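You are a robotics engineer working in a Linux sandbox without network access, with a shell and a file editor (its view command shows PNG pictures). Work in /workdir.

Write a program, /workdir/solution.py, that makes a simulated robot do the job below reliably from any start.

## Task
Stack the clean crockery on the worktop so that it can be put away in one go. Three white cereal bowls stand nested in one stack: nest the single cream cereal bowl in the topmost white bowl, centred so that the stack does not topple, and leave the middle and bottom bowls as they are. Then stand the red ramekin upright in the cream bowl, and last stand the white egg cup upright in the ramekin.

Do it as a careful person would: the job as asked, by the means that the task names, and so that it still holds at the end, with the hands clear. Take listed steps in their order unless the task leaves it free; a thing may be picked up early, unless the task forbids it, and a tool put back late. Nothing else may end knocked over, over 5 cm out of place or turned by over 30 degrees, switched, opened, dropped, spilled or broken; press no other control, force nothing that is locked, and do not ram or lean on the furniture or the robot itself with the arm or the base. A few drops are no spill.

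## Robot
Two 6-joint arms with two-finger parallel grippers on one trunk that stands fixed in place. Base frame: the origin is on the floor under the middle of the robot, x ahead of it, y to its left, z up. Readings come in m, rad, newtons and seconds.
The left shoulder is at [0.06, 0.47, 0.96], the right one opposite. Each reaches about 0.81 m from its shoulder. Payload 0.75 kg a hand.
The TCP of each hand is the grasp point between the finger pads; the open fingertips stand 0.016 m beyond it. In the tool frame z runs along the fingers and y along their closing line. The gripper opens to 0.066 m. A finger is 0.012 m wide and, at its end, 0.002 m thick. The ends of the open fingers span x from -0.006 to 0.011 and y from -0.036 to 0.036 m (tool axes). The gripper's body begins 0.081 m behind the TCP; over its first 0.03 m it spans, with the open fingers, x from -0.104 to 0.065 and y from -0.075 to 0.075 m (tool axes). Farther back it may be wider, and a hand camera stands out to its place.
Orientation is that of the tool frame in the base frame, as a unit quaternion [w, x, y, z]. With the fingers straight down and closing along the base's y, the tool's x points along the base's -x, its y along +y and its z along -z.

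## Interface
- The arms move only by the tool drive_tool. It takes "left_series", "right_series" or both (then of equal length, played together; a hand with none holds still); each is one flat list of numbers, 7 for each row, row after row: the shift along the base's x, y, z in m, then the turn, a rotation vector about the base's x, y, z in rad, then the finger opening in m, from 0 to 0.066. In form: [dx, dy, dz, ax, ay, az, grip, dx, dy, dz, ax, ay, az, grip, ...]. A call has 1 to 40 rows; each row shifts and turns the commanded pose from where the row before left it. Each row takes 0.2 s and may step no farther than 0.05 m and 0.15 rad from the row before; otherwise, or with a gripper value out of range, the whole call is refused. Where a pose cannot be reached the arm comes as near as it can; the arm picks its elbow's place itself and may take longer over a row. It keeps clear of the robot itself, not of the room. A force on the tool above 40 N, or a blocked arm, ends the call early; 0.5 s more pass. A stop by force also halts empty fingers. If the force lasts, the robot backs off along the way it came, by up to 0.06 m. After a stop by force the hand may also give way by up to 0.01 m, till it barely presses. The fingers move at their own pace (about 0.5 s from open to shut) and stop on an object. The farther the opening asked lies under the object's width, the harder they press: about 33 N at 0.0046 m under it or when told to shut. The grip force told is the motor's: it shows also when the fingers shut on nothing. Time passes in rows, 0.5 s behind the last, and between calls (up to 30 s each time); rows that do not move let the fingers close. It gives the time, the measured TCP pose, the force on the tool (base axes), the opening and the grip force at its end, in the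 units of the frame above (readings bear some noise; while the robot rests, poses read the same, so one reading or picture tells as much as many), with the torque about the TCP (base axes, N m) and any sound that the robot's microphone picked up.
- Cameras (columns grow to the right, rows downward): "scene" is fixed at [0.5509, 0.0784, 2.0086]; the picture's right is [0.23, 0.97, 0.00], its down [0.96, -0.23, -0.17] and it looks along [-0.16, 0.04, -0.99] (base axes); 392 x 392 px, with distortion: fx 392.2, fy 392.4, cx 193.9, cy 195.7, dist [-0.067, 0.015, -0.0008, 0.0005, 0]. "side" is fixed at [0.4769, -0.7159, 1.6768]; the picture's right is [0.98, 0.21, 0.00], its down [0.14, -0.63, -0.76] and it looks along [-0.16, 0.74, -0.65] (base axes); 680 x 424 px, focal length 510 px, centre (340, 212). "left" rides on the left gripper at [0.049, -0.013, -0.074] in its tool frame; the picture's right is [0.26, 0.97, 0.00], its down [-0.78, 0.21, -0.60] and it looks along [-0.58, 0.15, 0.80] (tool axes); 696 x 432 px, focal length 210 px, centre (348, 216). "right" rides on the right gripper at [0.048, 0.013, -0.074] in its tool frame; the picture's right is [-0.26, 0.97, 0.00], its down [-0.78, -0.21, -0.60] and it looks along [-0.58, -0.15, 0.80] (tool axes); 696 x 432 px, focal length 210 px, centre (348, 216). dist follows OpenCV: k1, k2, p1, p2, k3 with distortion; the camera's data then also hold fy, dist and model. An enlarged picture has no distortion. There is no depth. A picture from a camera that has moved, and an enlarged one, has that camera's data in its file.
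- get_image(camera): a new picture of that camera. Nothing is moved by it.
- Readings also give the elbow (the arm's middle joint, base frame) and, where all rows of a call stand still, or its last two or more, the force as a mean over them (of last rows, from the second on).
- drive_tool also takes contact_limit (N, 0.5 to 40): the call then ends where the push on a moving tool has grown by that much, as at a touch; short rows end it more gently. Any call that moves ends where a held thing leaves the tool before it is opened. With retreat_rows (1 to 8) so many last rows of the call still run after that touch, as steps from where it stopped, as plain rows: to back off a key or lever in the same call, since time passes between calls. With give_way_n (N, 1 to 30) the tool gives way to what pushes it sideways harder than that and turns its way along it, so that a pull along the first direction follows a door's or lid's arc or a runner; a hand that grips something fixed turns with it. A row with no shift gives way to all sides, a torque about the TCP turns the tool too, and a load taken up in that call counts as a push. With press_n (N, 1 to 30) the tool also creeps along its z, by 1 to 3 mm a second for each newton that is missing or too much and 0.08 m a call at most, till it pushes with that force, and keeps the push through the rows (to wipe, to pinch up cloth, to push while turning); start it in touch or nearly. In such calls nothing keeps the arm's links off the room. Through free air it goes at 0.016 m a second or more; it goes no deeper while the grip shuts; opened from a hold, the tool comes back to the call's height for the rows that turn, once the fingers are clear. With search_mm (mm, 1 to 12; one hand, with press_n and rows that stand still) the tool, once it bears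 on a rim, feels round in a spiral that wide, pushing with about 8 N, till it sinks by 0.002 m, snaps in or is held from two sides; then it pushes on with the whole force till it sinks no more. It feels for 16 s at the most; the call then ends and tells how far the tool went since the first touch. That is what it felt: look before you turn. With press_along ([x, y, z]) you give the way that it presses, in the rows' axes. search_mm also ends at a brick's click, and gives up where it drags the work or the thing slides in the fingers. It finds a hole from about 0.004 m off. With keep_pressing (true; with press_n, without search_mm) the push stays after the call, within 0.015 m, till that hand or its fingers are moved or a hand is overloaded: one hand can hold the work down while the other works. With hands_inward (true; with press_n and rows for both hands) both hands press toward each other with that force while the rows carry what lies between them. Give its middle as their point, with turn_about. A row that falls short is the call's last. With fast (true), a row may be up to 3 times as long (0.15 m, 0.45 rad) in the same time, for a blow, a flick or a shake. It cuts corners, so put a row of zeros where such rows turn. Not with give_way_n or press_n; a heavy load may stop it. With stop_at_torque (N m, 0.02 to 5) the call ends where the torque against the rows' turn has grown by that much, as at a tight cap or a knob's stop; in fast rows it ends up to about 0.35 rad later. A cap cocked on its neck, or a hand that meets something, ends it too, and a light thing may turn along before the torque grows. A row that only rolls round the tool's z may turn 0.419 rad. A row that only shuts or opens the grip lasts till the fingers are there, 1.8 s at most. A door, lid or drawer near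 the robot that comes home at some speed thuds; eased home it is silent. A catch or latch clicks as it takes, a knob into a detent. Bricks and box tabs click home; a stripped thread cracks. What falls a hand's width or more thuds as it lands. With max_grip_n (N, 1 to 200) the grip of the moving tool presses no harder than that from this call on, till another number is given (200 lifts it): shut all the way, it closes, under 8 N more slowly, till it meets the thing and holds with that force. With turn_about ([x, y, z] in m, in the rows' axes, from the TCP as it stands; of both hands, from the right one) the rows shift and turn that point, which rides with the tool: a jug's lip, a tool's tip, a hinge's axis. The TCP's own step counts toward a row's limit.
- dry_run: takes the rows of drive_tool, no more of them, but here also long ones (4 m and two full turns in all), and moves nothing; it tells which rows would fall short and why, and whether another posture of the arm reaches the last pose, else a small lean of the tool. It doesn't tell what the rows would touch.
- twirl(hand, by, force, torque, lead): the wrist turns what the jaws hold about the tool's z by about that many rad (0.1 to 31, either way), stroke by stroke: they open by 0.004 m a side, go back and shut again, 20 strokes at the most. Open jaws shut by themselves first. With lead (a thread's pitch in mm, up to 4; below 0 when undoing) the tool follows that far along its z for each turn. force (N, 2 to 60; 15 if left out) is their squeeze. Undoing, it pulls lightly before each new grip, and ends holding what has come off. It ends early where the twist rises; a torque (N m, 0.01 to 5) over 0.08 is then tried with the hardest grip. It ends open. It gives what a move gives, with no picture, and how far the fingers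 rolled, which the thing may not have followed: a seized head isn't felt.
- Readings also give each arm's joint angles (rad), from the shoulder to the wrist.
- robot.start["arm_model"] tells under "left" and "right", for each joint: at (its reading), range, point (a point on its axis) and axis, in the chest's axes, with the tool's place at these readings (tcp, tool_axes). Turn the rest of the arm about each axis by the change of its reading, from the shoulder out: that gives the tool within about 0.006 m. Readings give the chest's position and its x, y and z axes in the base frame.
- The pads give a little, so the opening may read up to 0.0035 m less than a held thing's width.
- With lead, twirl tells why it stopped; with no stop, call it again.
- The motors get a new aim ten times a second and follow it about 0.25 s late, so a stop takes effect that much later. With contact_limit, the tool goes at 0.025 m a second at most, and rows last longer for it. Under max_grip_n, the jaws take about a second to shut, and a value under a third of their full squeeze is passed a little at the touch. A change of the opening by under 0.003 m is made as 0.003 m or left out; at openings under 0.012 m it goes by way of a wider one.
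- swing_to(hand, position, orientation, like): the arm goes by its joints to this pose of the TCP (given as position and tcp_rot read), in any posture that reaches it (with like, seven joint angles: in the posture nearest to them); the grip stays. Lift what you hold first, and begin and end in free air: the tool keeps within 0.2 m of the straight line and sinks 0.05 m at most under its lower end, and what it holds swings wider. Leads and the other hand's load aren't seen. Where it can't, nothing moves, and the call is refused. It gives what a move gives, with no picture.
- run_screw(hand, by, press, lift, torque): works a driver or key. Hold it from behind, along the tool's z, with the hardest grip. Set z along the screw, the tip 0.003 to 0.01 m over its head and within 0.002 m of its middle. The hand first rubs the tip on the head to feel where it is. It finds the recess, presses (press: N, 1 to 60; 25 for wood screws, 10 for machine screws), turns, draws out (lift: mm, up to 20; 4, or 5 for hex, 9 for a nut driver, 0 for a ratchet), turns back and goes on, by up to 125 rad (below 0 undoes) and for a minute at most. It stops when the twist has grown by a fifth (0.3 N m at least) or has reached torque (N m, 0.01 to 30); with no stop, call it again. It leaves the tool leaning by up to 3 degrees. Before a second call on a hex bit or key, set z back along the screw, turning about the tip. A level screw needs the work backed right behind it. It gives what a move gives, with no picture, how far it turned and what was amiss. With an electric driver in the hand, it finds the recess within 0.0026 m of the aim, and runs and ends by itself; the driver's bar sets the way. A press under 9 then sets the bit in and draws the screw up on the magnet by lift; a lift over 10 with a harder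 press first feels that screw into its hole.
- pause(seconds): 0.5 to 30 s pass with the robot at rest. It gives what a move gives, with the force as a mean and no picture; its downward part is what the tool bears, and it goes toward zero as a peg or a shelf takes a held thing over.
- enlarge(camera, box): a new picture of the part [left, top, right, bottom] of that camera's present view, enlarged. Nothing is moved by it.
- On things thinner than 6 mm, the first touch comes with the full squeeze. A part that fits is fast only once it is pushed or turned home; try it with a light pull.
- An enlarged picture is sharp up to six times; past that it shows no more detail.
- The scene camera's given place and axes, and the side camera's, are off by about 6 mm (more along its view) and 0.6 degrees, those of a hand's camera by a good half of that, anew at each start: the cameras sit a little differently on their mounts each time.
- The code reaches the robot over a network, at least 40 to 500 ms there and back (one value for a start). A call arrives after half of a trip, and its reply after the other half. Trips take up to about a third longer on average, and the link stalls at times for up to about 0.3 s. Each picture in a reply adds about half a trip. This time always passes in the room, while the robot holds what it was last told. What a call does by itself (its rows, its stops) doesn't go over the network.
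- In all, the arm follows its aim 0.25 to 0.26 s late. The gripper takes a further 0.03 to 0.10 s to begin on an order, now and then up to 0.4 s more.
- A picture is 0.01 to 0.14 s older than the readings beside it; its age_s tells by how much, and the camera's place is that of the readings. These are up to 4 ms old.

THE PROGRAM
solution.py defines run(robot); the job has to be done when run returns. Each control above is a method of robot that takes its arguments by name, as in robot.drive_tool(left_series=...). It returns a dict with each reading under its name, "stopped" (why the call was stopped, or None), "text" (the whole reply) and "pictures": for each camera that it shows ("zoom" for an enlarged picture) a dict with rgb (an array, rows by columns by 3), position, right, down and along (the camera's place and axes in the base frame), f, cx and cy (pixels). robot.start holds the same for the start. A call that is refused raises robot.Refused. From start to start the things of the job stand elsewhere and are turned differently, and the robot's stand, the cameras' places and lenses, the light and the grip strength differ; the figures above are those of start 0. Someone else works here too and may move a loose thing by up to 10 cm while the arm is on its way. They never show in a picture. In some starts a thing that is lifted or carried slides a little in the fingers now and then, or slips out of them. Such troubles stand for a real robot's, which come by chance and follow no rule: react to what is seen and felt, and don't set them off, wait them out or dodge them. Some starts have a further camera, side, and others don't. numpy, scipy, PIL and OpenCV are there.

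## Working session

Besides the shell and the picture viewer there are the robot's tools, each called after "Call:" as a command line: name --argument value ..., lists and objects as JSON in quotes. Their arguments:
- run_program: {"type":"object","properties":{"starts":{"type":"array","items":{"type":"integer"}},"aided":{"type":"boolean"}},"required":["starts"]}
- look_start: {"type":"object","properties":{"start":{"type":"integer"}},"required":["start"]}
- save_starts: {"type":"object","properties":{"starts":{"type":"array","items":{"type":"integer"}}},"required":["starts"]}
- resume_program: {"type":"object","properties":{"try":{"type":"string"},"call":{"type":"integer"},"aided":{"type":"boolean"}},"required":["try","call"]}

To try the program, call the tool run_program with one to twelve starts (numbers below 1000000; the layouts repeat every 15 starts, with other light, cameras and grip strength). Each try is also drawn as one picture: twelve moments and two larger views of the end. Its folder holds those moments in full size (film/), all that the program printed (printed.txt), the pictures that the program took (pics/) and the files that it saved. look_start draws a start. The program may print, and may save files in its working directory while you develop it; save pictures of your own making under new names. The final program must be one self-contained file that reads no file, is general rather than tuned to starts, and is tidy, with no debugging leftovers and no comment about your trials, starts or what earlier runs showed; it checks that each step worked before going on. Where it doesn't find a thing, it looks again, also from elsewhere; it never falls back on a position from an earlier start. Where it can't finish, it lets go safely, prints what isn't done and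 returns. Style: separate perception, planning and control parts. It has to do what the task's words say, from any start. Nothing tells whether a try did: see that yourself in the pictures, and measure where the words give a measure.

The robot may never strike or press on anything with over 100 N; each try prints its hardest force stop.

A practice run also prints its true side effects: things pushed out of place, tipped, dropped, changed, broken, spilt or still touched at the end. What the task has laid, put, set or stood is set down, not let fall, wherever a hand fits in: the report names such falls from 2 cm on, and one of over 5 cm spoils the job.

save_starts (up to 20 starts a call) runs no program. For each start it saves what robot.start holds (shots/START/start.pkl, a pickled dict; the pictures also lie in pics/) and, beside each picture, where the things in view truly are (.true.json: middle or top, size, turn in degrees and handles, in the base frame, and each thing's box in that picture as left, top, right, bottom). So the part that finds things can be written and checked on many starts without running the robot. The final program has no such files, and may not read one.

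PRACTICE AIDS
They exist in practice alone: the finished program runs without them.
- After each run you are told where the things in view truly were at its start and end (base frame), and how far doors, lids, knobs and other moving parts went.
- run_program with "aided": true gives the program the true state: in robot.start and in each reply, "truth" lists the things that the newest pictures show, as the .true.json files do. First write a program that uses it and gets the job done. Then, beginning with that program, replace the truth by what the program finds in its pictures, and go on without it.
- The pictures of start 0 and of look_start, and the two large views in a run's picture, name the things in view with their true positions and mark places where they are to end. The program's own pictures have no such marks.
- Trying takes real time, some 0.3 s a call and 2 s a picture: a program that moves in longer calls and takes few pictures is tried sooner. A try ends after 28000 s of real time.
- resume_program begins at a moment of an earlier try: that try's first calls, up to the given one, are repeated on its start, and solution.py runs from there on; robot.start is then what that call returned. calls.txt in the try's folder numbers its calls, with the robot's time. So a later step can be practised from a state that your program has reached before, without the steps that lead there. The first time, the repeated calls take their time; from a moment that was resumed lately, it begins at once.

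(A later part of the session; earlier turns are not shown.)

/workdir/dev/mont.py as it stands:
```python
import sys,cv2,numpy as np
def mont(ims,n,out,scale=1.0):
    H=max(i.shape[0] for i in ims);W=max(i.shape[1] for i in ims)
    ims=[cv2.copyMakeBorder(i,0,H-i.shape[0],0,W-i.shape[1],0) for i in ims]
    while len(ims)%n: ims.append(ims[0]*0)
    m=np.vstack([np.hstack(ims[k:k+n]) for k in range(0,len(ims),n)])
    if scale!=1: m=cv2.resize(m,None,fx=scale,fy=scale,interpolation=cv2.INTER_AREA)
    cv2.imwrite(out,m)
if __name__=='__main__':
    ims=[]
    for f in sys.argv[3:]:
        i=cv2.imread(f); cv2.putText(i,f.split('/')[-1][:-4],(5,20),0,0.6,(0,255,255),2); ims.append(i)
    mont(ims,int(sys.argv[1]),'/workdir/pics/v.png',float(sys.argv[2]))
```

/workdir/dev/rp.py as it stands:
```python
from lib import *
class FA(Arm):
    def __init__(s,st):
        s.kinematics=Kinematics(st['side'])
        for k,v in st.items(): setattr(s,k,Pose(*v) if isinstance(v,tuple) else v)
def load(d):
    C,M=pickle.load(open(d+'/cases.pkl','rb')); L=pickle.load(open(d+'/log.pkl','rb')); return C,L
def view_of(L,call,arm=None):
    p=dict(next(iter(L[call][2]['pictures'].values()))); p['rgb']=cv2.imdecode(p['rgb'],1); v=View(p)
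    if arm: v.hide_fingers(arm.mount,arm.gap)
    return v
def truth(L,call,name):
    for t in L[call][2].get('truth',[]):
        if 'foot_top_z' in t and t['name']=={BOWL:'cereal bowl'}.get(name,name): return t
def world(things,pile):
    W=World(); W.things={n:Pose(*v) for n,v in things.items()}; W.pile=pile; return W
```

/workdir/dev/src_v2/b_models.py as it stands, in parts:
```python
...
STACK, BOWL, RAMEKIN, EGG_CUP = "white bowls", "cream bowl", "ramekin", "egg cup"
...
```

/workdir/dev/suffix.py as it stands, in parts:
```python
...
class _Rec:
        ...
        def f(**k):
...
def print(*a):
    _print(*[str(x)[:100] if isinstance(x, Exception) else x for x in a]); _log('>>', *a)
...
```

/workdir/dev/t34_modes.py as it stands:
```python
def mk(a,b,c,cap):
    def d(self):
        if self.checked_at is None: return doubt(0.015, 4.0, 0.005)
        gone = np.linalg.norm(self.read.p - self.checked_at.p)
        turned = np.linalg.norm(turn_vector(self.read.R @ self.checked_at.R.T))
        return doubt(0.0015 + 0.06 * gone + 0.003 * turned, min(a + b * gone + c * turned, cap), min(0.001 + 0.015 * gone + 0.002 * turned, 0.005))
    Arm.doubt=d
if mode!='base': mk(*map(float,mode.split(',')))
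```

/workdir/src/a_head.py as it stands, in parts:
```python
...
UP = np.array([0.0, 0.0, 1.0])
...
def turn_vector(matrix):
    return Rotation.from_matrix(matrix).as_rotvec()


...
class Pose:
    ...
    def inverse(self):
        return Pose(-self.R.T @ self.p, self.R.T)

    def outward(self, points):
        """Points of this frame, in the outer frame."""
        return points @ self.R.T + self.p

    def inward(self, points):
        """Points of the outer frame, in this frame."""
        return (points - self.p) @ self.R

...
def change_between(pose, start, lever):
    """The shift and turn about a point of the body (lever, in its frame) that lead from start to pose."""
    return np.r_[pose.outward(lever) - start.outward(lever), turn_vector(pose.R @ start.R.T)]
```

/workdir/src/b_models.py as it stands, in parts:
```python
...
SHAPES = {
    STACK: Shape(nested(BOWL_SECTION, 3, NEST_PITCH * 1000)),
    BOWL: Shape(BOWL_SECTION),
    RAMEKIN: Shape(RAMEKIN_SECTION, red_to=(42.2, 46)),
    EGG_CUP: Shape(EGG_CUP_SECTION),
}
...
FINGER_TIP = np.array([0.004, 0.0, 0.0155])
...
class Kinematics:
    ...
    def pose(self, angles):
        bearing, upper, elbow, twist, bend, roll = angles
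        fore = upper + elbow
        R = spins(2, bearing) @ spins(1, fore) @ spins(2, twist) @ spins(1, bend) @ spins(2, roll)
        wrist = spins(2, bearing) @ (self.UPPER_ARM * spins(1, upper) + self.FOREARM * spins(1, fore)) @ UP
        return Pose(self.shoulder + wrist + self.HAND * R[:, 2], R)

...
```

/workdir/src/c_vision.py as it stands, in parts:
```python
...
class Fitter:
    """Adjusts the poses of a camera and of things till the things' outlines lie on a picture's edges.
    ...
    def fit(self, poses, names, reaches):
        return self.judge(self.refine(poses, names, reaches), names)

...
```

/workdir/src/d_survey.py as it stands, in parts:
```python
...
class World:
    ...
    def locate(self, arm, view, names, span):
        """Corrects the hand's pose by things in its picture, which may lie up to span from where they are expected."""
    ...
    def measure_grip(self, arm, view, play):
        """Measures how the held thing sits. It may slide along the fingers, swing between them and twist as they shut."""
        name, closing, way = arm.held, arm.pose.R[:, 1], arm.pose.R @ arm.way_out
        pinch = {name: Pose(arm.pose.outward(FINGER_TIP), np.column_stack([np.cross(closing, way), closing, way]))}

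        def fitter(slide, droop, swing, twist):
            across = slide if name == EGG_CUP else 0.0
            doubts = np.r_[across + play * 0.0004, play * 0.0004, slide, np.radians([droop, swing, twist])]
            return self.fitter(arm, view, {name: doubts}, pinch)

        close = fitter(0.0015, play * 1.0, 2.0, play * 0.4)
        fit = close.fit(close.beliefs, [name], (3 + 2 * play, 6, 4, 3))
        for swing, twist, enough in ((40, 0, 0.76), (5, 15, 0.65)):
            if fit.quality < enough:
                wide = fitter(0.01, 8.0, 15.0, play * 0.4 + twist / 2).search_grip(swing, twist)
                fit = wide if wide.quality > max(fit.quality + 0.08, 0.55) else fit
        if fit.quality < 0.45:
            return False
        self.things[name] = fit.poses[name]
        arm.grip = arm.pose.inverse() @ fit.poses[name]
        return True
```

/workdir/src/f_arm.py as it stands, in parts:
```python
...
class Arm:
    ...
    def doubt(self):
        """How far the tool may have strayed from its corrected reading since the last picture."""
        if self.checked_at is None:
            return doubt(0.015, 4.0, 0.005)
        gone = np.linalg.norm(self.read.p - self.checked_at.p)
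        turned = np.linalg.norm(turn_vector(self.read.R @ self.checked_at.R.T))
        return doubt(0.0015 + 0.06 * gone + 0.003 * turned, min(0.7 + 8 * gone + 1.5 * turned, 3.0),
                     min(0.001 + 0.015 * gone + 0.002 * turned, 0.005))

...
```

```bash
cd /workdir/dev; cat > t35.py <<'E'
# replay all non-held locates sequentially per arm with other priors; report quality and tilt error at first grip
from rp import *
import os
mode=sys.argv[1]
exec(open('/workdir/dev/t34_modes.py').read())
Q=[];TE=[]
for d in sorted(glob.glob('/workdir/runs/01[89]*')):
    if '101' in d: continue
    C,L=load(d); state={}; fresh=False
    for k,(kind,i,call,st,things,pile,a) in enumerate(C):
        if kind!='locate': continue
        arm=FA(st)
        if st.get('held'):
            nxt=next((c for c in C[k+1:] if c[0] in('grip','locate','measure') and c[3]['side']==arm.side),None)
            if nxt: 
                n=FA(nxt[3]); state[arm.side]=n.offset,n.twist,n.checked_at
            continue
        if len(a[0])>1 or a[0]==[STACK]: continue
        if arm.side in state: arm.offset,arm.twist,arm.checked_at=state[arm.side]
        fits=[]; old=Fitter.judge
        def j(s,p,n): f=old(s,p,n); fits.append(f); return f
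        Fitter.judge=j; t0=arm.twist; W=world(things,pile); ok=W.locate(arm,view_of(L,call,arm),*a); Fitter.judge=old
        state[arm.side]=arm.offset,arm.twist,arm.checked_at
        Q.append((d[-11:],i,a[0][0],a[1],ok,max(f.quality for f in fits),np.degrees(turn_vector(arm.twist))))
pickle.dump(Q,open('/tmp/q_%s.pkl'%mode,'wb'))
E
export OMP_NUM_THREADS=1 OPENBLAS_NUM_THREADS=1
(timeout 570 python3 t35.py base &  timeout 570 python3 t35.py 0.3,2,0.4,1.5; wait); python3 - <<'E'
import pickle,numpy as np
np.set_printoptions(precision=1,suppress=True,linewidth=200)
A=pickle.load(open('/tmp/q_base.pkl','rb'));B=pickle.load(open('/tmp/q_0.3,2,0.4,1.5.pkl','rb'))
for n in ('cream bowl','ramekin','egg cup'):
    print(n,[(np.mean([q[5] for q in X if q[2]==n and q[4]]).round(3),sum(not q[4] for q in X if q[2]==n)) for X in (A,B)])
for a,b in zip(A,B):
    if abs(a[5]-b[5])>0.04 or np.abs(a[6]-b[6]).max()>1.2: print(a[:4],'%.2f %.2f'%(a[5],b[5]),a[6],b[6])
E
```

```text
cream bowl [(np.float64(0.939), 5), (np.float64(0.939), 5)]
ramekin [(np.float64(0.83), 1), (np.float64(0.825), 1)]
egg cup [(np.float64(0.904), 1), (np.float64(0.903), 1)]
('018_start68', 19, 'ramekin', 0.015) 0.81 0.74 [-0.8 -1.5 -0.2] [-0.9 -0.5 -0.3]
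('018_start68', 26, 'ramekin', 0.045) 0.73 0.83 [-1.6 -1.5 -0.3] [-1.3 -0.8 -0.3]
('018_start71', 39, 'ramekin', 0.045) 0.87 0.81 [-2.9  0.4  0.3] [-2.7  0.5  0.3]
('019_start75', 20, 'ramekin', 0.015) 0.83 0.71 [ 2.   1.5 -0.5] [ 1.2  1.2 -0.4]
('019_start87', 26, 'ramekin', 0.02) 0.80 0.86 [0.2 0.1 0.4] [-0.  -0.1  0.3]
('019_start98', 17, 'ramekin', 0.015) 0.82 0.76 [-1.5 -1.3  0.1] [-0.9 -0.6  0.1]
('019_start98', 18, 'ramekin', 0.015) 0.80 0.76 [-1.4 -1.7  0.1] [-0.9 -0.9  0.1]
```

```bash
cd /workdir; sed -n '/PICK egg/,$p' runs/019_start98/dev.txt | grep -E "^P" | cut -c1-200; python3 dev/mont.py 2 1 runs/019_start98/f036_meas.jpg runs/019_start98/f037_meas.jpg runs/019_start98/f038_meas.jpg runs/019_start98/f039_meas.jpg
```

```text
P30 locate True egg c 0.99/82 fits 1 offset [-13.8  12.   -1.5] change [-0.3 -0.5  0.8] twist [-1.4 -1.3  0.1] 
P31 locate True egg c 0.97/114 fits 1 offset [-14.7  12.2  -0.2] change [-0.9  0.2  1.2] twist [-1.1 -1.1  0.1] 
P32 grip True egg c 0.97/88 fits 1 centre [433.7 -65.2 940.8] tilt 0.6 slid [0.2 0.1 0.2] [-0.2  0.7 -0.2] depth 17.8 TRUE [442. -68. 941.] tilt 0
P33 grip True egg c 0.98/82 fits 1 centre [435.4 -64.7 975.6] tilt 0.6 slid [0.1 0.  0. ] [-0.   0.5 -0. ] depth 17.9 TRUE [445. -68. 976.] tilt 1
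P34 grip True egg c 0.99/84 fits 1 centre [435.  -63.6 980.2] tilt 0.7 slid [ 0.  -0.   0.1] [-0.   0.4 -0. ] depth 17.8 TRUE [444. -67. 981.] tilt 1
P35 grip True egg c 0.99/52 fits 1 centre [ 343.3   73.7 1130.6] tilt 4.0 slid [-0.  -0.   0.1] [-0.   0.1 -0. ] depth 17.7 TRUE [ 353.   69. 1131.] tilt 3
P35 locate True cream 1.00/64 ramek 0.97/45 fits 1 offset [-14.8  15.1  -0.8] change [-0.1  2.9 -0.5] twist [-1.8 -1.2  0.1] 
P36 grip True egg c 0.88/30 fits 6 centre [ 338.9   78.6 1077.9] tilt 0.5 slid [-0.1  0.   0. ] [0. 0. 0.] depth 17.6 TRUE [ 348.   71. 1079.] tilt 2
P36 locate True cream 1.00/142 ramek 0.91/85 fits 1 offset [-15.1  15.2  -0.3] change [-0.3  0.1  0.4] twist [-2.2 -0.9  0.1] 
P37 grip True egg c 0.85/32 fits 6 centre [ 339.8   77.4 1054.9] tilt 0.5 slid [ 0.  0. -0.] [0.  0.1 0. ] depth 17.7 TRUE [ 349.   70. 1055.] tilt 2
P37 locate True cream 1.00/171 ramek 0.90/131 fits 1 offset [-15.3  15.3   0.1] change [-0.2  0.1  0.4] twist [-2.4 -0.8  0.1] 
P38 grip True egg c 0.86/31 fits 6 centre [ 341.8   75.7 1037.8] tilt 7.0 slid [-3.2 -0.   3.3] [-5.1  1.2 -4.3] depth 13.1 TRUE [ 350.   70. 1043.] tilt 2
P38 locate True cream 1.00/178 ramek 0.93/196 fits 1 offset [-15.4  15.3   0.5] change [-0.1  0.   0.4] twist [-2.4 -0.7  0.1] 
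P39 grip True egg c 0.87/31 fits 6 centre [ 340.4   77.7 1038.7] tilt 0.1 slid [-0.  -0.1  0.1] [-0.   0.2 -0. ] depth 13.0 TRUE [ 350.   71. 1043.] tilt 9
P39 locate True cream 1.00/175 ramek 0.77/196 fits 1 offset [-15.2  14.8  -0.2] change [ 0.2 -0.5 -0.7] twist [-2.3 -0.6  0.1] 
P40 locate True cream 1.00/133 ramek 0.90/171 fits 1 offset [-15.2  15.4  -0.6] change [-0.1  0.6 -0.4] twist [-2.3 -0.7  0.1] 
P40 measure True egg c 0.99/29 fits 4 centre [ 335.4   80.  1038.9] tilt 1.7 off seat [-5.7  3.5  0.6] TRUE [ 346.   73. 1038.] tilt 1
P41 locate True cream 1.00/108 ramek 0.91/133 fits 1 offset [-15.3  15.9  -1.2] change [-0.1  0.5 -0.7] twist [-2.3 -0.7  0.1] 
P41 measure True egg c 1.00/23 fits 1 centre [ 335.3   80.1 1038.8] tilt 1.7 off seat [-5.7  3.6  0.5] TRUE [ 346.   73. 1038.] tilt 1
```

View /workdir/pics/v.png

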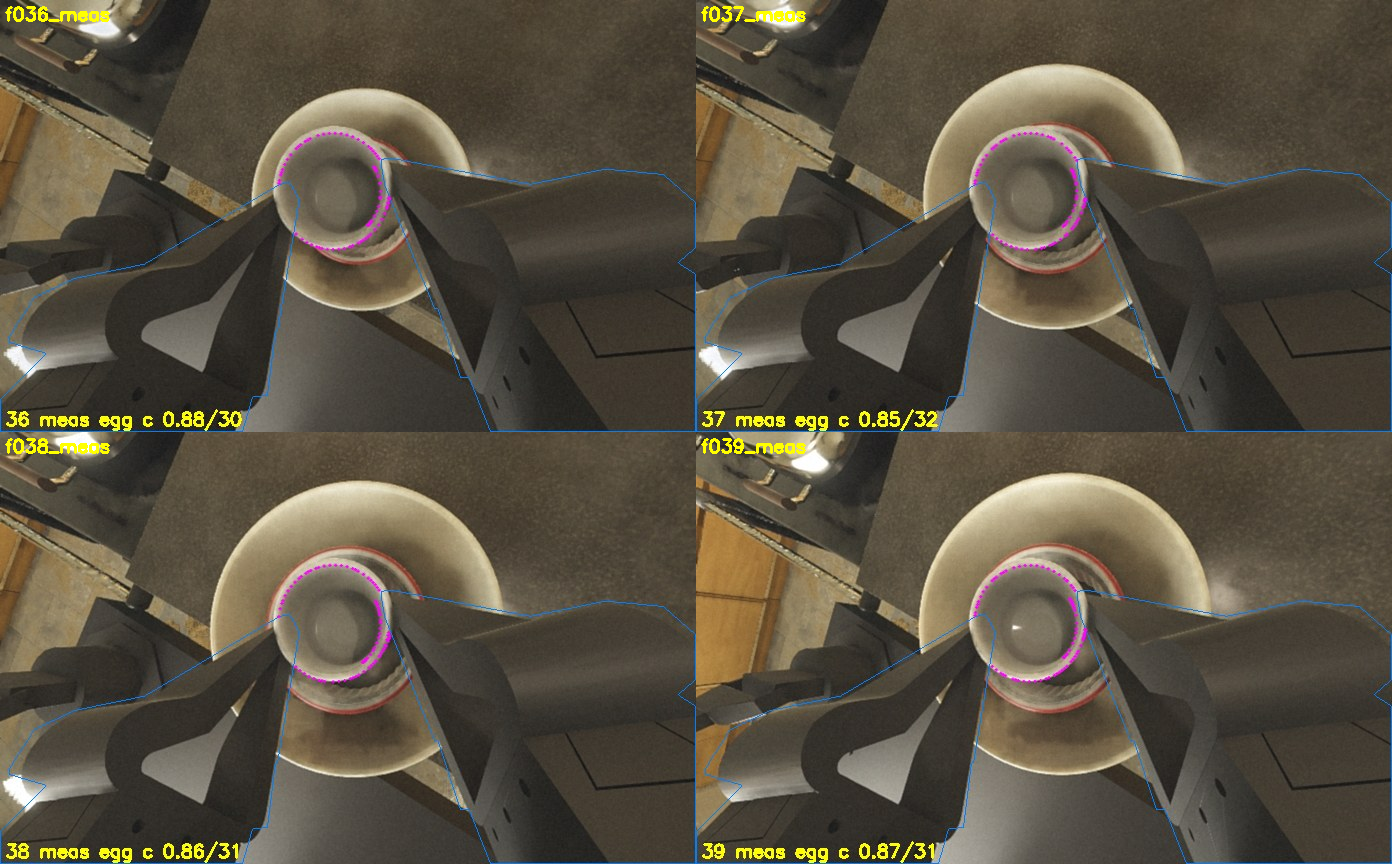

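```bash
cd /workdir/dev; cat > t36.py <<'E'
from rp import *
import os
out=[]
for d in sorted(glob.glob('/workdir/runs/01[3-9]*'))[int(sys.argv[1])::2]:
    if not os.path.exists(d+'/cases.pkl'): continue
    C,L=load(d)
    for kind,i,call,st,things,pile,a in C:
        if kind!='grip': continue
        arm=FA(st); v=view_of(L,call,arm); W=world(things,pile); name=arm.held; t=truth(L,call,name)
        if not t: continue
        fits=[]; old=Fitter.judge
        def j(s,p,n): f=old(s,p,n); fits.append(f); return f
        Fitter.judge=j; was=arm.grip; ok=W.measure_grip(arm,v,a[0]); Fitter.judge=old
        if len(fits)>1:
            def err(f):
                p=f.poses[name]; g=arm.pose.inverse()@p; c=change_between(g,was,was.inward(FINGER_TIP))
                return (f.quality,f.support[name],f.seen[name],(p.outward(SHAPES[name].height/2*UP)[2]-t['centre'][2])*1e3,np.degrees(p.tilt)-t['tilt'],c[:3]*1e3,np.degrees(c[3:]))
            out.append((os.path.basename(d),i,name,a[0],err(fits[0]),err(max(fits[1:],key=lambda f:f.quality))))
pickle.dump(out,open('/tmp/g%s.pkl'%sys.argv[1],'wb'))
E
export OMP_NUM_THREADS=1 OPENBLAS_NUM_THREADS=1
(timeout 570 python3 t36.py 0 &  timeout 570 python3 t36.py 1; wait); cat > t37.py <<'E'
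import pickle,numpy as np
np.set_printoptions(precision=0,suppress=True,linewidth=200)
O=sorted(pickle.load(open('/tmp/g0.pkl','rb'))+pickle.load(open('/tmp/g1.pkl','rb')),key=lambda o:(o[2],o[4][1]))
print(len(O))
for d,i,n,play,a,b in O:
    if b[0]>a[0]+0.05: print(d,i,n[:3],play,'close q%.2f s%.2f n%.0f z%.1f t%.1f'%a[:5],'| wide q%.2f s%.2f n%.0f z%.1f t%.1f'%b[:5],b[5],b[6])
E
python3 t37.py
```

```text
190
017_start6 48 cre 4 close q0.12 s0.12 n130 z15.5 t-7.1 | wide q0.91 s0.97 n131 z0.8 t-0.3 [-1.  2.  7.] [-7. -0. -2.]
018_start64 29 cre 1 close q0.15 s0.16 n124 z7.4 t1.4 | wide q0.91 s0.97 n123 z-2.0 t1.0 [-1. -0.  5.] [ 4. -2.  1.]
017_start6 40 cre 1 close q0.18 s0.19 n130 z30.8 t-14.6 | wide q0.67 s0.71 n115 z-1.3 t0.1 [-3.  0. 16.] [-15.  -1.  -2.]
016_start2 22 cre 4 close q0.33 s0.35 n129 z6.8 t-1.2 | wide q0.93 s0.99 n126 z-0.2 t-0.4 [-3.  1.  6.] [-1. -0. -1.]
018_start64 16 cre 1 close q0.35 s0.37 n140 z4.4 t-1.1 | wide q0.88 s0.93 n147 z-0.5 t0.3 [-0. -0.  5.] [ 0. -2.  0.]
019_start75 9 cre 1 close q0.35 s0.38 n102 z2.1 t1.0 | wide q0.89 s0.95 n109 z-2.3 t0.7 [ 0. -0.  5.] [-0.  0. -0.]
015_start2 27 cre 4 close q0.47 s0.50 n152 z-0.8 t1.0 | wide q0.91 s0.96 n148 z-1.5 t-0.7 [2. 3. 2.] [-0.  0.  2.]
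018_start61 6 cre 4 close q0.47 s0.50 n132 z-0.3 t-0.6 | wide q0.90 s0.96 n114 z-0.8 t0.6 [-0.  2.  0.] [ 1. -0.  3.]
017_start6 58 cre 4 close q0.52 s0.54 n142 z-0.7 t0.0 | wide q0.91 s0.97 n132 z-1.1 t0.8 [1. 3. 1.] [ 1. -0.  2.]
013_start43 13 cre 4 close q0.52 s0.55 n142 z-0.2 t-0.1 | wide q0.67 s0.71 n133 z-1.8 t-0.4 [1. 2. 2.] [0. 0. 1.]
018_start61 7 cre 4 close q0.55 s0.58 n141 z0.1 t0.9 | wide q0.91 s0.96 n140 z-0.4 t0.1 [2. 2. 0.] [ 1. -0.  2.]
019_start86 7 cre 1 close q0.59 s0.63 n124 z6.4 t-4.6 | wide q0.91 s0.98 n112 z0.6 t-0.2 [-3. -0.  4.] [1. 4. 1.]
013_start48 16 cre 4 close q0.65 s0.69 n140 z-0.0 t-0.9 | wide q0.91 s0.96 n139 z-0.1 t-0.1 [ 0.  1. -0.] [-1. -1.  5.]
016_start2 75 egg 1 close q0.23 s0.26 n63 z-5.3 t-2.4 | wide q0.87 s0.98 n64 z-0.7 t-2.5 [ 3. -0. -4.] [ 1. -1.  1.]
019_start75 37 egg 1 close q0.34 s0.37 n86 z5.1 t0.2 | wide q0.90 s0.99 n82 z-0.2 t3.3 [-3.  0.  5.] [-1.  3. -0.]
019_start78 50 egg 1 close q0.59 s0.74 n31 z0.8 t-2.8 | wide q0.67 s0.82 n36 z-4.2 t3.9 [-3. -0.  4.] [-5.  3. -4.]
017_start5 67 egg 1 close q0.60 s0.76 n31 z2.1 t-3.5 | wide q0.69 s0.83 n38 z-2.6 t2.4 [-3. -0.  3.] [-5.  1. -3.]
014_start4 65 egg 1 close q0.60 s0.76 n28 z1.0 t-1.8 | wide q0.73 s0.93 n29 z-4.8 t3.1 [-3.  0.  5.] [3. 2. 3.]
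019_start78 49 egg 1 close q0.62 s0.77 n32 z1.4 t-1.3 | wide q0.67 s0.82 n37 z-3.6 t3.0 [-3. -0.  4.] [-5.  2. -2.]
018_start71 62 egg 1 close q0.63 s0.78 n33 z1.9 t-2.1 | wide q0.72 s0.88 n36 z-3.5 t3.2 [-3. -0.  4.] [-4.  3. -4.]
018_start56 39 egg 1 close q0.63 s0.81 n28 z1.9 t-2.8 | wide q0.69 s0.93 n24 z2.3 t-0.0 [ 1.  0. -0.] [-0.  3. -0.]
019_start98 38 egg 1 close q0.60 s0.82 n22 z-0.6 t-1.8 | wide q0.68 s0.86 n31 z-5.2 t5.0 [-3. -0.  3.] [-5.  1. -4.]
019_start86 65 egg 1 close q0.67 s0.82 n35 z0.6 t-0.1 | wide q0.73 s0.90 n35 z-0.1 t-0.1 [-0. -0.  1.] [-0.  1. -0.]
019_start82 38 egg 1 close q0.60 s0.83 n22 z-1.6 t-0.6 | wide q0.67 s0.86 n29 z-1.9 t2.8 [-0. -0.  0.] [-3. -2. -1.]
019_start82 39 egg 1 close q0.61 s0.83 n22 z0.1 t-0.8 | wide q0.75 s0.97 n28 z-0.6 t2.5 [ 0. -0.  1.] [-2.  2. -2.]
018_start65 41 egg 1 close q0.65 s0.84 n26 z1.0 t-2.8 | wide q0.70 s0.85 n36 z-4.2 t4.1 [-4. -0.  4.] [-6.  1. -3.]
013_start41 44 egg 1 close q0.69 s0.84 n37 z0.6 t-0.8 | wide q0.77 s0.96 n32 z-0.1 t0.8 [ 0. -0.  1.] [-0.  2. -0.]
018_start62 47 egg 1 close q0.68 s0.86 n31 z0.0 t-1.3 | wide q0.73 s0.89 n36 z-4.7 t3.7 [-3. -0.  4.] [-4.  2. -3.]
018_start61 44 egg 1 close q0.61 s0.87 n19 z-0.7 t-1.9 | wide q0.69 s0.87 n30 z-9.6 t4.5 [-4. -0.  8.] [-6.  3. -2.]
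019_start87 51 egg 1 close q0.64 s0.90 n20 z1.2 t-5.8 | wide q0.69 s0.91 n26 z-3.5 t-3.1 [-4. -0.  3.] [-3. -0. -1.]
019_start87 22 ram 1 close q0.04 s0.04 n186 z23.6 t-11.4 | wide q0.54 s0.56 n185 z-4.4 t-1.4 [ 7.  0. 20.] [-9.  3.  7.]
016_start12 62 ram 1 close q0.04 s0.04 n246 z-0.2 t-9.8 | wide q0.59 s0.61 n219 z1.5 t-0.1 [ 1.  0. -1.] [-14.   8.  12.]
016_start12 63 ram 1 close q0.05 s0.05 n245 z-0.5 t-9.9 | wide q0.58 s0.61 n216 z1.4 t-0.3 [ 1.  0. -1.] [-14.   8.  12.]
016_start12 61 ram 4 close q0.05 s0.05 n245 z-1.2 t-9.0 | wide q0.93 s0.97 n221 z-0.2 t-5.2 [-1.  2. -2.] [-9.  4. 11.]
019_start87 23 ram 4 close q0.05 s0.05 n186 z21.7 t-10.0 | wide q0.83 s0.86 n181 z-0.8 t0.0 [ 7.  3. 14.] [-11.   2.   6.]
016_start12 60 ram 4 close q0.06 s0.06 n247 z-1.0 t-9.3 | wide q0.92 s0.96 n222 z-0.2 t-5.2 [-1.  2. -2.] [-9.  4. 11.]
016_start5 32 ram 1 close q0.10 s0.11 n177 z-23.2 t5.9 | wide q0.86 s0.90 n182 z-24.4 t4.1 [ 2.  0. -2.] [4. 1. 4.]
014_start10 37 ram 4 close q0.14 s0.15 n247 z16.9 t-2.5 | wide q0.84 s0.87 n233 z0.2 t0.0 [ 0.  1. 15.] [-4. -3.  0.]
014_start10 44 ram 1 close q0.16 s0.16 n242 z14.6 t-1.6 | wide q0.82 s0.85 n230 z1.1 t0.1 [-0.  0. 14.] [-1.  2. -0.]
016_start2 50 ram 1 close q0.16 s0.17 n230 z5.6 t-9.1 | wide q0.78 s0.81 n227 z7.3 t1.8 [ 6. -1. -6.] [5. 8. 4.]
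018_start68 22 ram 1 close q0.17 s0.18 n215 z-1.9 t-0.9 | wide q0.79 s0.82 n190 z-0.4 t-0.3 [-0. -0. -0.] [-5. -0. -5.]
018_start67 27 ram 1 close q0.18 s0.19 n218 z10.1 t-1.0 | wide q0.84 s0.87 n216 z2.7 t-0.7 [2. 0. 7.] [-1. -2.  0.]
018_start68 23 ram 1 close q0.18 s0.19 n215 z-1.9 t-0.8 | wide q0.79 s0.82 n189 z-0.5 t-0.4 [-0. -0. -0.] [-5. -0. -5.]
015_start2 7 ram 4 close q0.20 s0.21 n254 z17.9 t1.2 | wide q0.83 s0.85 n249 z-0.1 t-0.4 [ 3. -0. 16.] [ 3. -0. -0.]
015_start12 8 ram 1 close q0.23 s0.24 n204 z6.5 t-9.0 | wide q0.70 s0.73 n203 z-1.0 t-0.3 [0. 0. 1.] [-9. -0.  0.]
016_start12 13 ram 4 close q0.23 s0.24 n198 z4.6 t-0.7 | wide q0.83 s0.86 n221 z-1.9 t-0.9 [ 3.  1. -1.] [-11.   5.  -7.]
017_start6 20 ram 1 close q0.24 s0.25 n192 z0.8 t-0.0 | wide q0.80 s0.84 n179 z1.1 t-0.0 [-1.  1. -1.] [-5. -1. -6.]
016_start12 12 ram 4 close q0.26 s0.27 n246 z-9.9 t-12.7 | wide q0.87 s0.90 n226 z-1.9 t0.4 [ 0. -0. -4.] [9. 9. 5.]
017_start6 21 ram 1 close q0.26 s0.27 n184 z0.6 t-1.1 | wide q0.81 s0.85 n177 z0.6 t0.3 [-1.  1. -1.] [-5. -1. -5.]
015_start5 17 ram 1 close q0.26 s0.27 n177 z3.4 t-6.6 | wide q0.84 s0.88 n183 z-1.5 t0.0 [0. 0. 1.] [-7. -0.  0.]
016_start5 30 ram 4 close q0.31 s0.33 n206 z-2.9 t-11.0 | wide q0.83 s0.86 n184 z-6.6 t-0.3 [-7. -0.  5.] [7. 8. 4.]
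016_start5 31 ram 4 close q0.33 s0.34 n176 z-0.7 t-1.9 | wide q0.82 s0.85 n192 z-2.7 t-1.6 [ 4.  1. -4.] [-9.  3. -8.]
018_start68 21 ram 4 close q0.33 s0.34 n197 z-1.6 t-0.4 | wide q0.78 s0.81 n191 z0.3 t0.2 [ 0. -0. -0.] [-5. -1. -4.]
018_start68 20 ram 4 close q0.33 s0.35 n198 z-2.6 t-0.3 | wide q0.78 s0.81 n197 z-0.7 t0.2 [ 0. -0. -0.] [-5. -1. -4.]
018_start65 20 ram 4 close q0.35 s0.36 n179 z-1.2 t1.9 | wide q0.77 s0.80 n193 z-0.8 t0.2 [ 2. -0. -1.] [0. 0. 2.]
017_start6 18 ram 4 close q0.42 s0.44 n184 z-0.3 t0.5 | wide q0.82 s0.86 n174 z0.0 t-0.5 [-0.  1. -1.] [-5. -1. -4.]
017_start6 19 ram 4 close q0.43 s0.44 n180 z-0.3 t0.4 | wide q0.84 s0.88 n174 z-0.0 t-0.5 [-0.  1. -1.] [-5. -1. -4.]
017_start6 76 ram 4 close q0.44 s0.46 n186 z-0.2 t1.8 | wide q0.78 s0.81 n180 z0.2 t-0.3 [ 2. -2.  0.] [-1. -5. -1.]
018_start60 22 ram 4 close q0.45 s0.47 n196 z-0.9 t0.7 | wide q0.82 s0.86 n193 z-0.8 t0.5 [ 2.  0. -1.] [ 0. -0.  1.]
017_start6 9 ram 4 close q0.51 s0.53 n180 z-1.3 t-0.2 | wide q0.75 s0.78 n177 z-0.7 t0.2 [ 0.  1. -0.] [-4. -1. -2.]
017_start12 7 ram 1 close q0.54 s0.57 n169 z1.6 t0.7 | wide q0.82 s0.85 n176 z1.5 t1.0 [-0.  0.  0.] [-2. -1.  2.]
017_start12 34 ram 4 close q0.55 s0.58 n186 z1.1 t2.8 | wide q0.78 s0.81 n180 z1.4 t-0.9 [ 1.  0. -0.] [-2. -5.  1.]
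016_start2 48 ram 4 close q0.61 s0.63 n246 z1.3 t6.8 | wide q0.97 s1.00 n232 z-0.4 t1.1 [-3. -1.  4.] [-2.  8. -1.]
016_start2 14 ram 4 close q0.62 s0.64 n257 z-2.7 t-2.7 | wide q0.94 s0.97 n261 z-3.0 t0.3 [ 1. -0.  0.] [5. 5. 4.]
017_start5 8 ram 1 close q0.65 s0.68 n162 z-9.7 t-1.1 | wide q0.76 s0.80 n160 z-9.8 t-0.9 [-0.  0.  0.] [-1. -0.  2.]
019_start87 33 ram 1 close q0.67 s0.70 n193 z0.1 t-1.2 | wide q0.82 s0.85 n195 z-0.5 t0.1 [1. 0. 1.] [-2. -3.  1.]
```

```bash
cd /workdir; cat > /tmp/e4.py <<'E'
def sub(f,a,b):
    s=open(f).read(); assert s.count(a)==1,(f,a,s.count(a)); open(f,'w').write(s.replace(a,b))
sub('src/d_survey.py','''((40, 0, 0.76), (5, 15, 0.65)):
            if fit.quality < enough:''','''((40, 0, 0.71), (5, 15, 0.65)):
            if fit.support[name] < enough:''')
sub('src/d_survey.py','max(fit.quality + 0.08, 0.55)','max(fit.quality + 0.1, 0.55)')
sub('src/f_arm.py','min(0.7 + 8 * gone + 1.5 * turned, 3.0)','min(0.4 + 2 * gone + 0.4 * turned, 1.5)')
E
python3 /tmp/e4.py; ./mk.sh; python3 dev/mont.py 2 1 runs/019_start101/f025_loc.jpg runs/019_start101/f029_loc.jpg runs/019_start101/f030_loc.jpg runs/019_start101/f037_loc.jpg; sed -n '/PICK ramekin/,/PICK egg/p' runs/019_start87/dev.txt | cut -c1-210 | head -24
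```

```text
>> t78 PICK ramekin right cost 5.3 depth 18 skew 20
   #38 t81 r rows 6 want [-15.3   3.1 -40.4] miss [-1.6  1.  -0.9]  [ 284.8 -211.6  995.1] gap 34.0 f 0 F [4. 2. 7.]  
P18 locate True ramek 0.89/223 fits 1 offset [15.7 -1.1 -1.2] change [ 0.1 -0.1  1. ] twist [-0.2 -0.1  0.3] 
   #40 t84 r rows 10 want [  3.9  -2.2 -39.7] miss [-0.2 -0.8  1.8]  [ 288.4 -214.6  956.9] gap 34.0 f 0 F [0. 1. 7.]  
   #41 t85 r rows 3 want [ 0.2  0.8 -1.8] miss [ 0.5 -0.3 -1.1]  [ 289.1 -214.1  954. ] gap 34.0 f 0 F [1. 0. 7.]  
P19 locate True ramek 0.90/246 fits 1 offset [15.5 -1.2 -0.4] change [-0.1 -0.2  0.8] twist [-0.1 -0.2  0.3] 
   #43 t86 r rows 3 d [0. 0. 0.] [0. 0. 0.] g0 -> [ 289.1 -214.3  953.7] gap 5.2 f 24 F [1. 1. 5.]  
P20 grip True ramek 0.88/190 fits 1 centre [ 339.5 -237.4  932.2] tilt 0.4 slid [ 1.   0.5 -0.1] [-0.1  0.2  0.8] depth 18.2 TRUE [ 325. -233.  933.] tilt 0
   #45 t89 r rows 10 want [ 0.  0. 40.] miss [-1.  -0.6 -3.1]  [ 287.7 -214.7  990.4] gap 4.8 f 24 F [ -0.   3. -12.]  
P21 grip True ramek 0.87/190 fits 1 centre [ 337.4 -238.7  968. ] tilt 2.0 slid [ 0.4  0.1 -0.1] [-2.7 -0.1  1.3] depth 18.2 TRUE [ 323. -235.  969.] tilt 2
   #47 t92 r rows 11 want [127.8  70.2   3.8] miss [-0.2  0.6  2.6]  [ 415.1 -143.9  996.6] gap 4.4 f 24 F [-14. -13.  -7.]  
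P22 grip False ramek 0.56/185 fits 11 centre [ 337.4 -238.7  968. ] tilt 2.0 slid [0. 0. 0.] [0. 0. 0.] depth 18.2 TRUE [ 437. -173.  952.] tilt 12
>> Setback: the ramekin doesn't sit in the hand as it should
P23 grip True ramek 0.86/181 fits 6 centre [ 453.1 -176.5  952.2] tilt 12.0 slid [ 7.2  3.3 13.8] [-10.8   2.1   5.8] depth 2.4 TRUE [ 438. -173.  953.] tilt 12
   #50 t102 r rows 9 want [-70.4  -6.6   2. ] miss [ 0.4  1.2 -2.4]  [ 346.3 -148.9  996.7] gap 4.1 f 24 F [12. 15.  0.]  
P24 grip True ramek 0.89/184 fits 1 centre [ 400.1 -176.1  959.7] tilt 0.8 slid [-0.   0.1 -0.1] [-0.  -0.1  0. ] depth 2.5 TRUE [ 385. -171.  961.] tilt 1
   #52 t104 r rows 7 want [ -0.2  -0.7 -15.3] miss [-1.1 -0.3  2.7]  [ 344.8 -150.3  983.7] gap 4.1 f 24 F [3. 2. 5.]  
P25 grip True ramek 0.87/183 fits 1 centre [ 399.4 -176.7  947.3] tilt 0.2 slid [-0.  0.  0.] [-0.  0.  0.] depth 2.5 TRUE [ 384. -172.  948.] tilt 0
   #54 t106 r rows 7 want [  1.4   0.4 -18.3] miss [ 0.5 -0.1  3.4]  [ 346.4 -150.1  968.4] gap 4.1 f 24 F [1. 1. 9.]  
   #55 t108 r rows 3 d [0. 0. 0.] [0. 0. 0.] g14 -> [ 346.6 -150.   968.5] gap 14.1 f 0 F [-0. -2. -1.]  
   #56 t111 r rows 10 want [-11.7   4.   38.1] miss [ 0.9  0.2 -4. ]  [ 335.8 -145.8 1002.6] gap 14.1 f 0 F [  1.  -0. -10.]  
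P26 locate True ramek 0.83/233 fits 1 offset [16.3 -1.  -0.7] change [ 0.8  0.3 -0.3] twist [0.2 0.1 0.4] 
   #58 t116 r rows 20 want [ -49.  -394.   167.1] miss [-0.8 -1.4  2.9]  [ 285.7 -541.5 1172.3] gap 14.1 f 0 F [ -9.   4. -14.]  
P27 survey missing [] {'ramek': [402.0, -172.0, 0], 'egg c': [571.0, -180.0, 0]} ['TRUE [ 386. -172.  933.] tilt 0', 'TRUE [ 549. -180.  941.] tilt 0']
```

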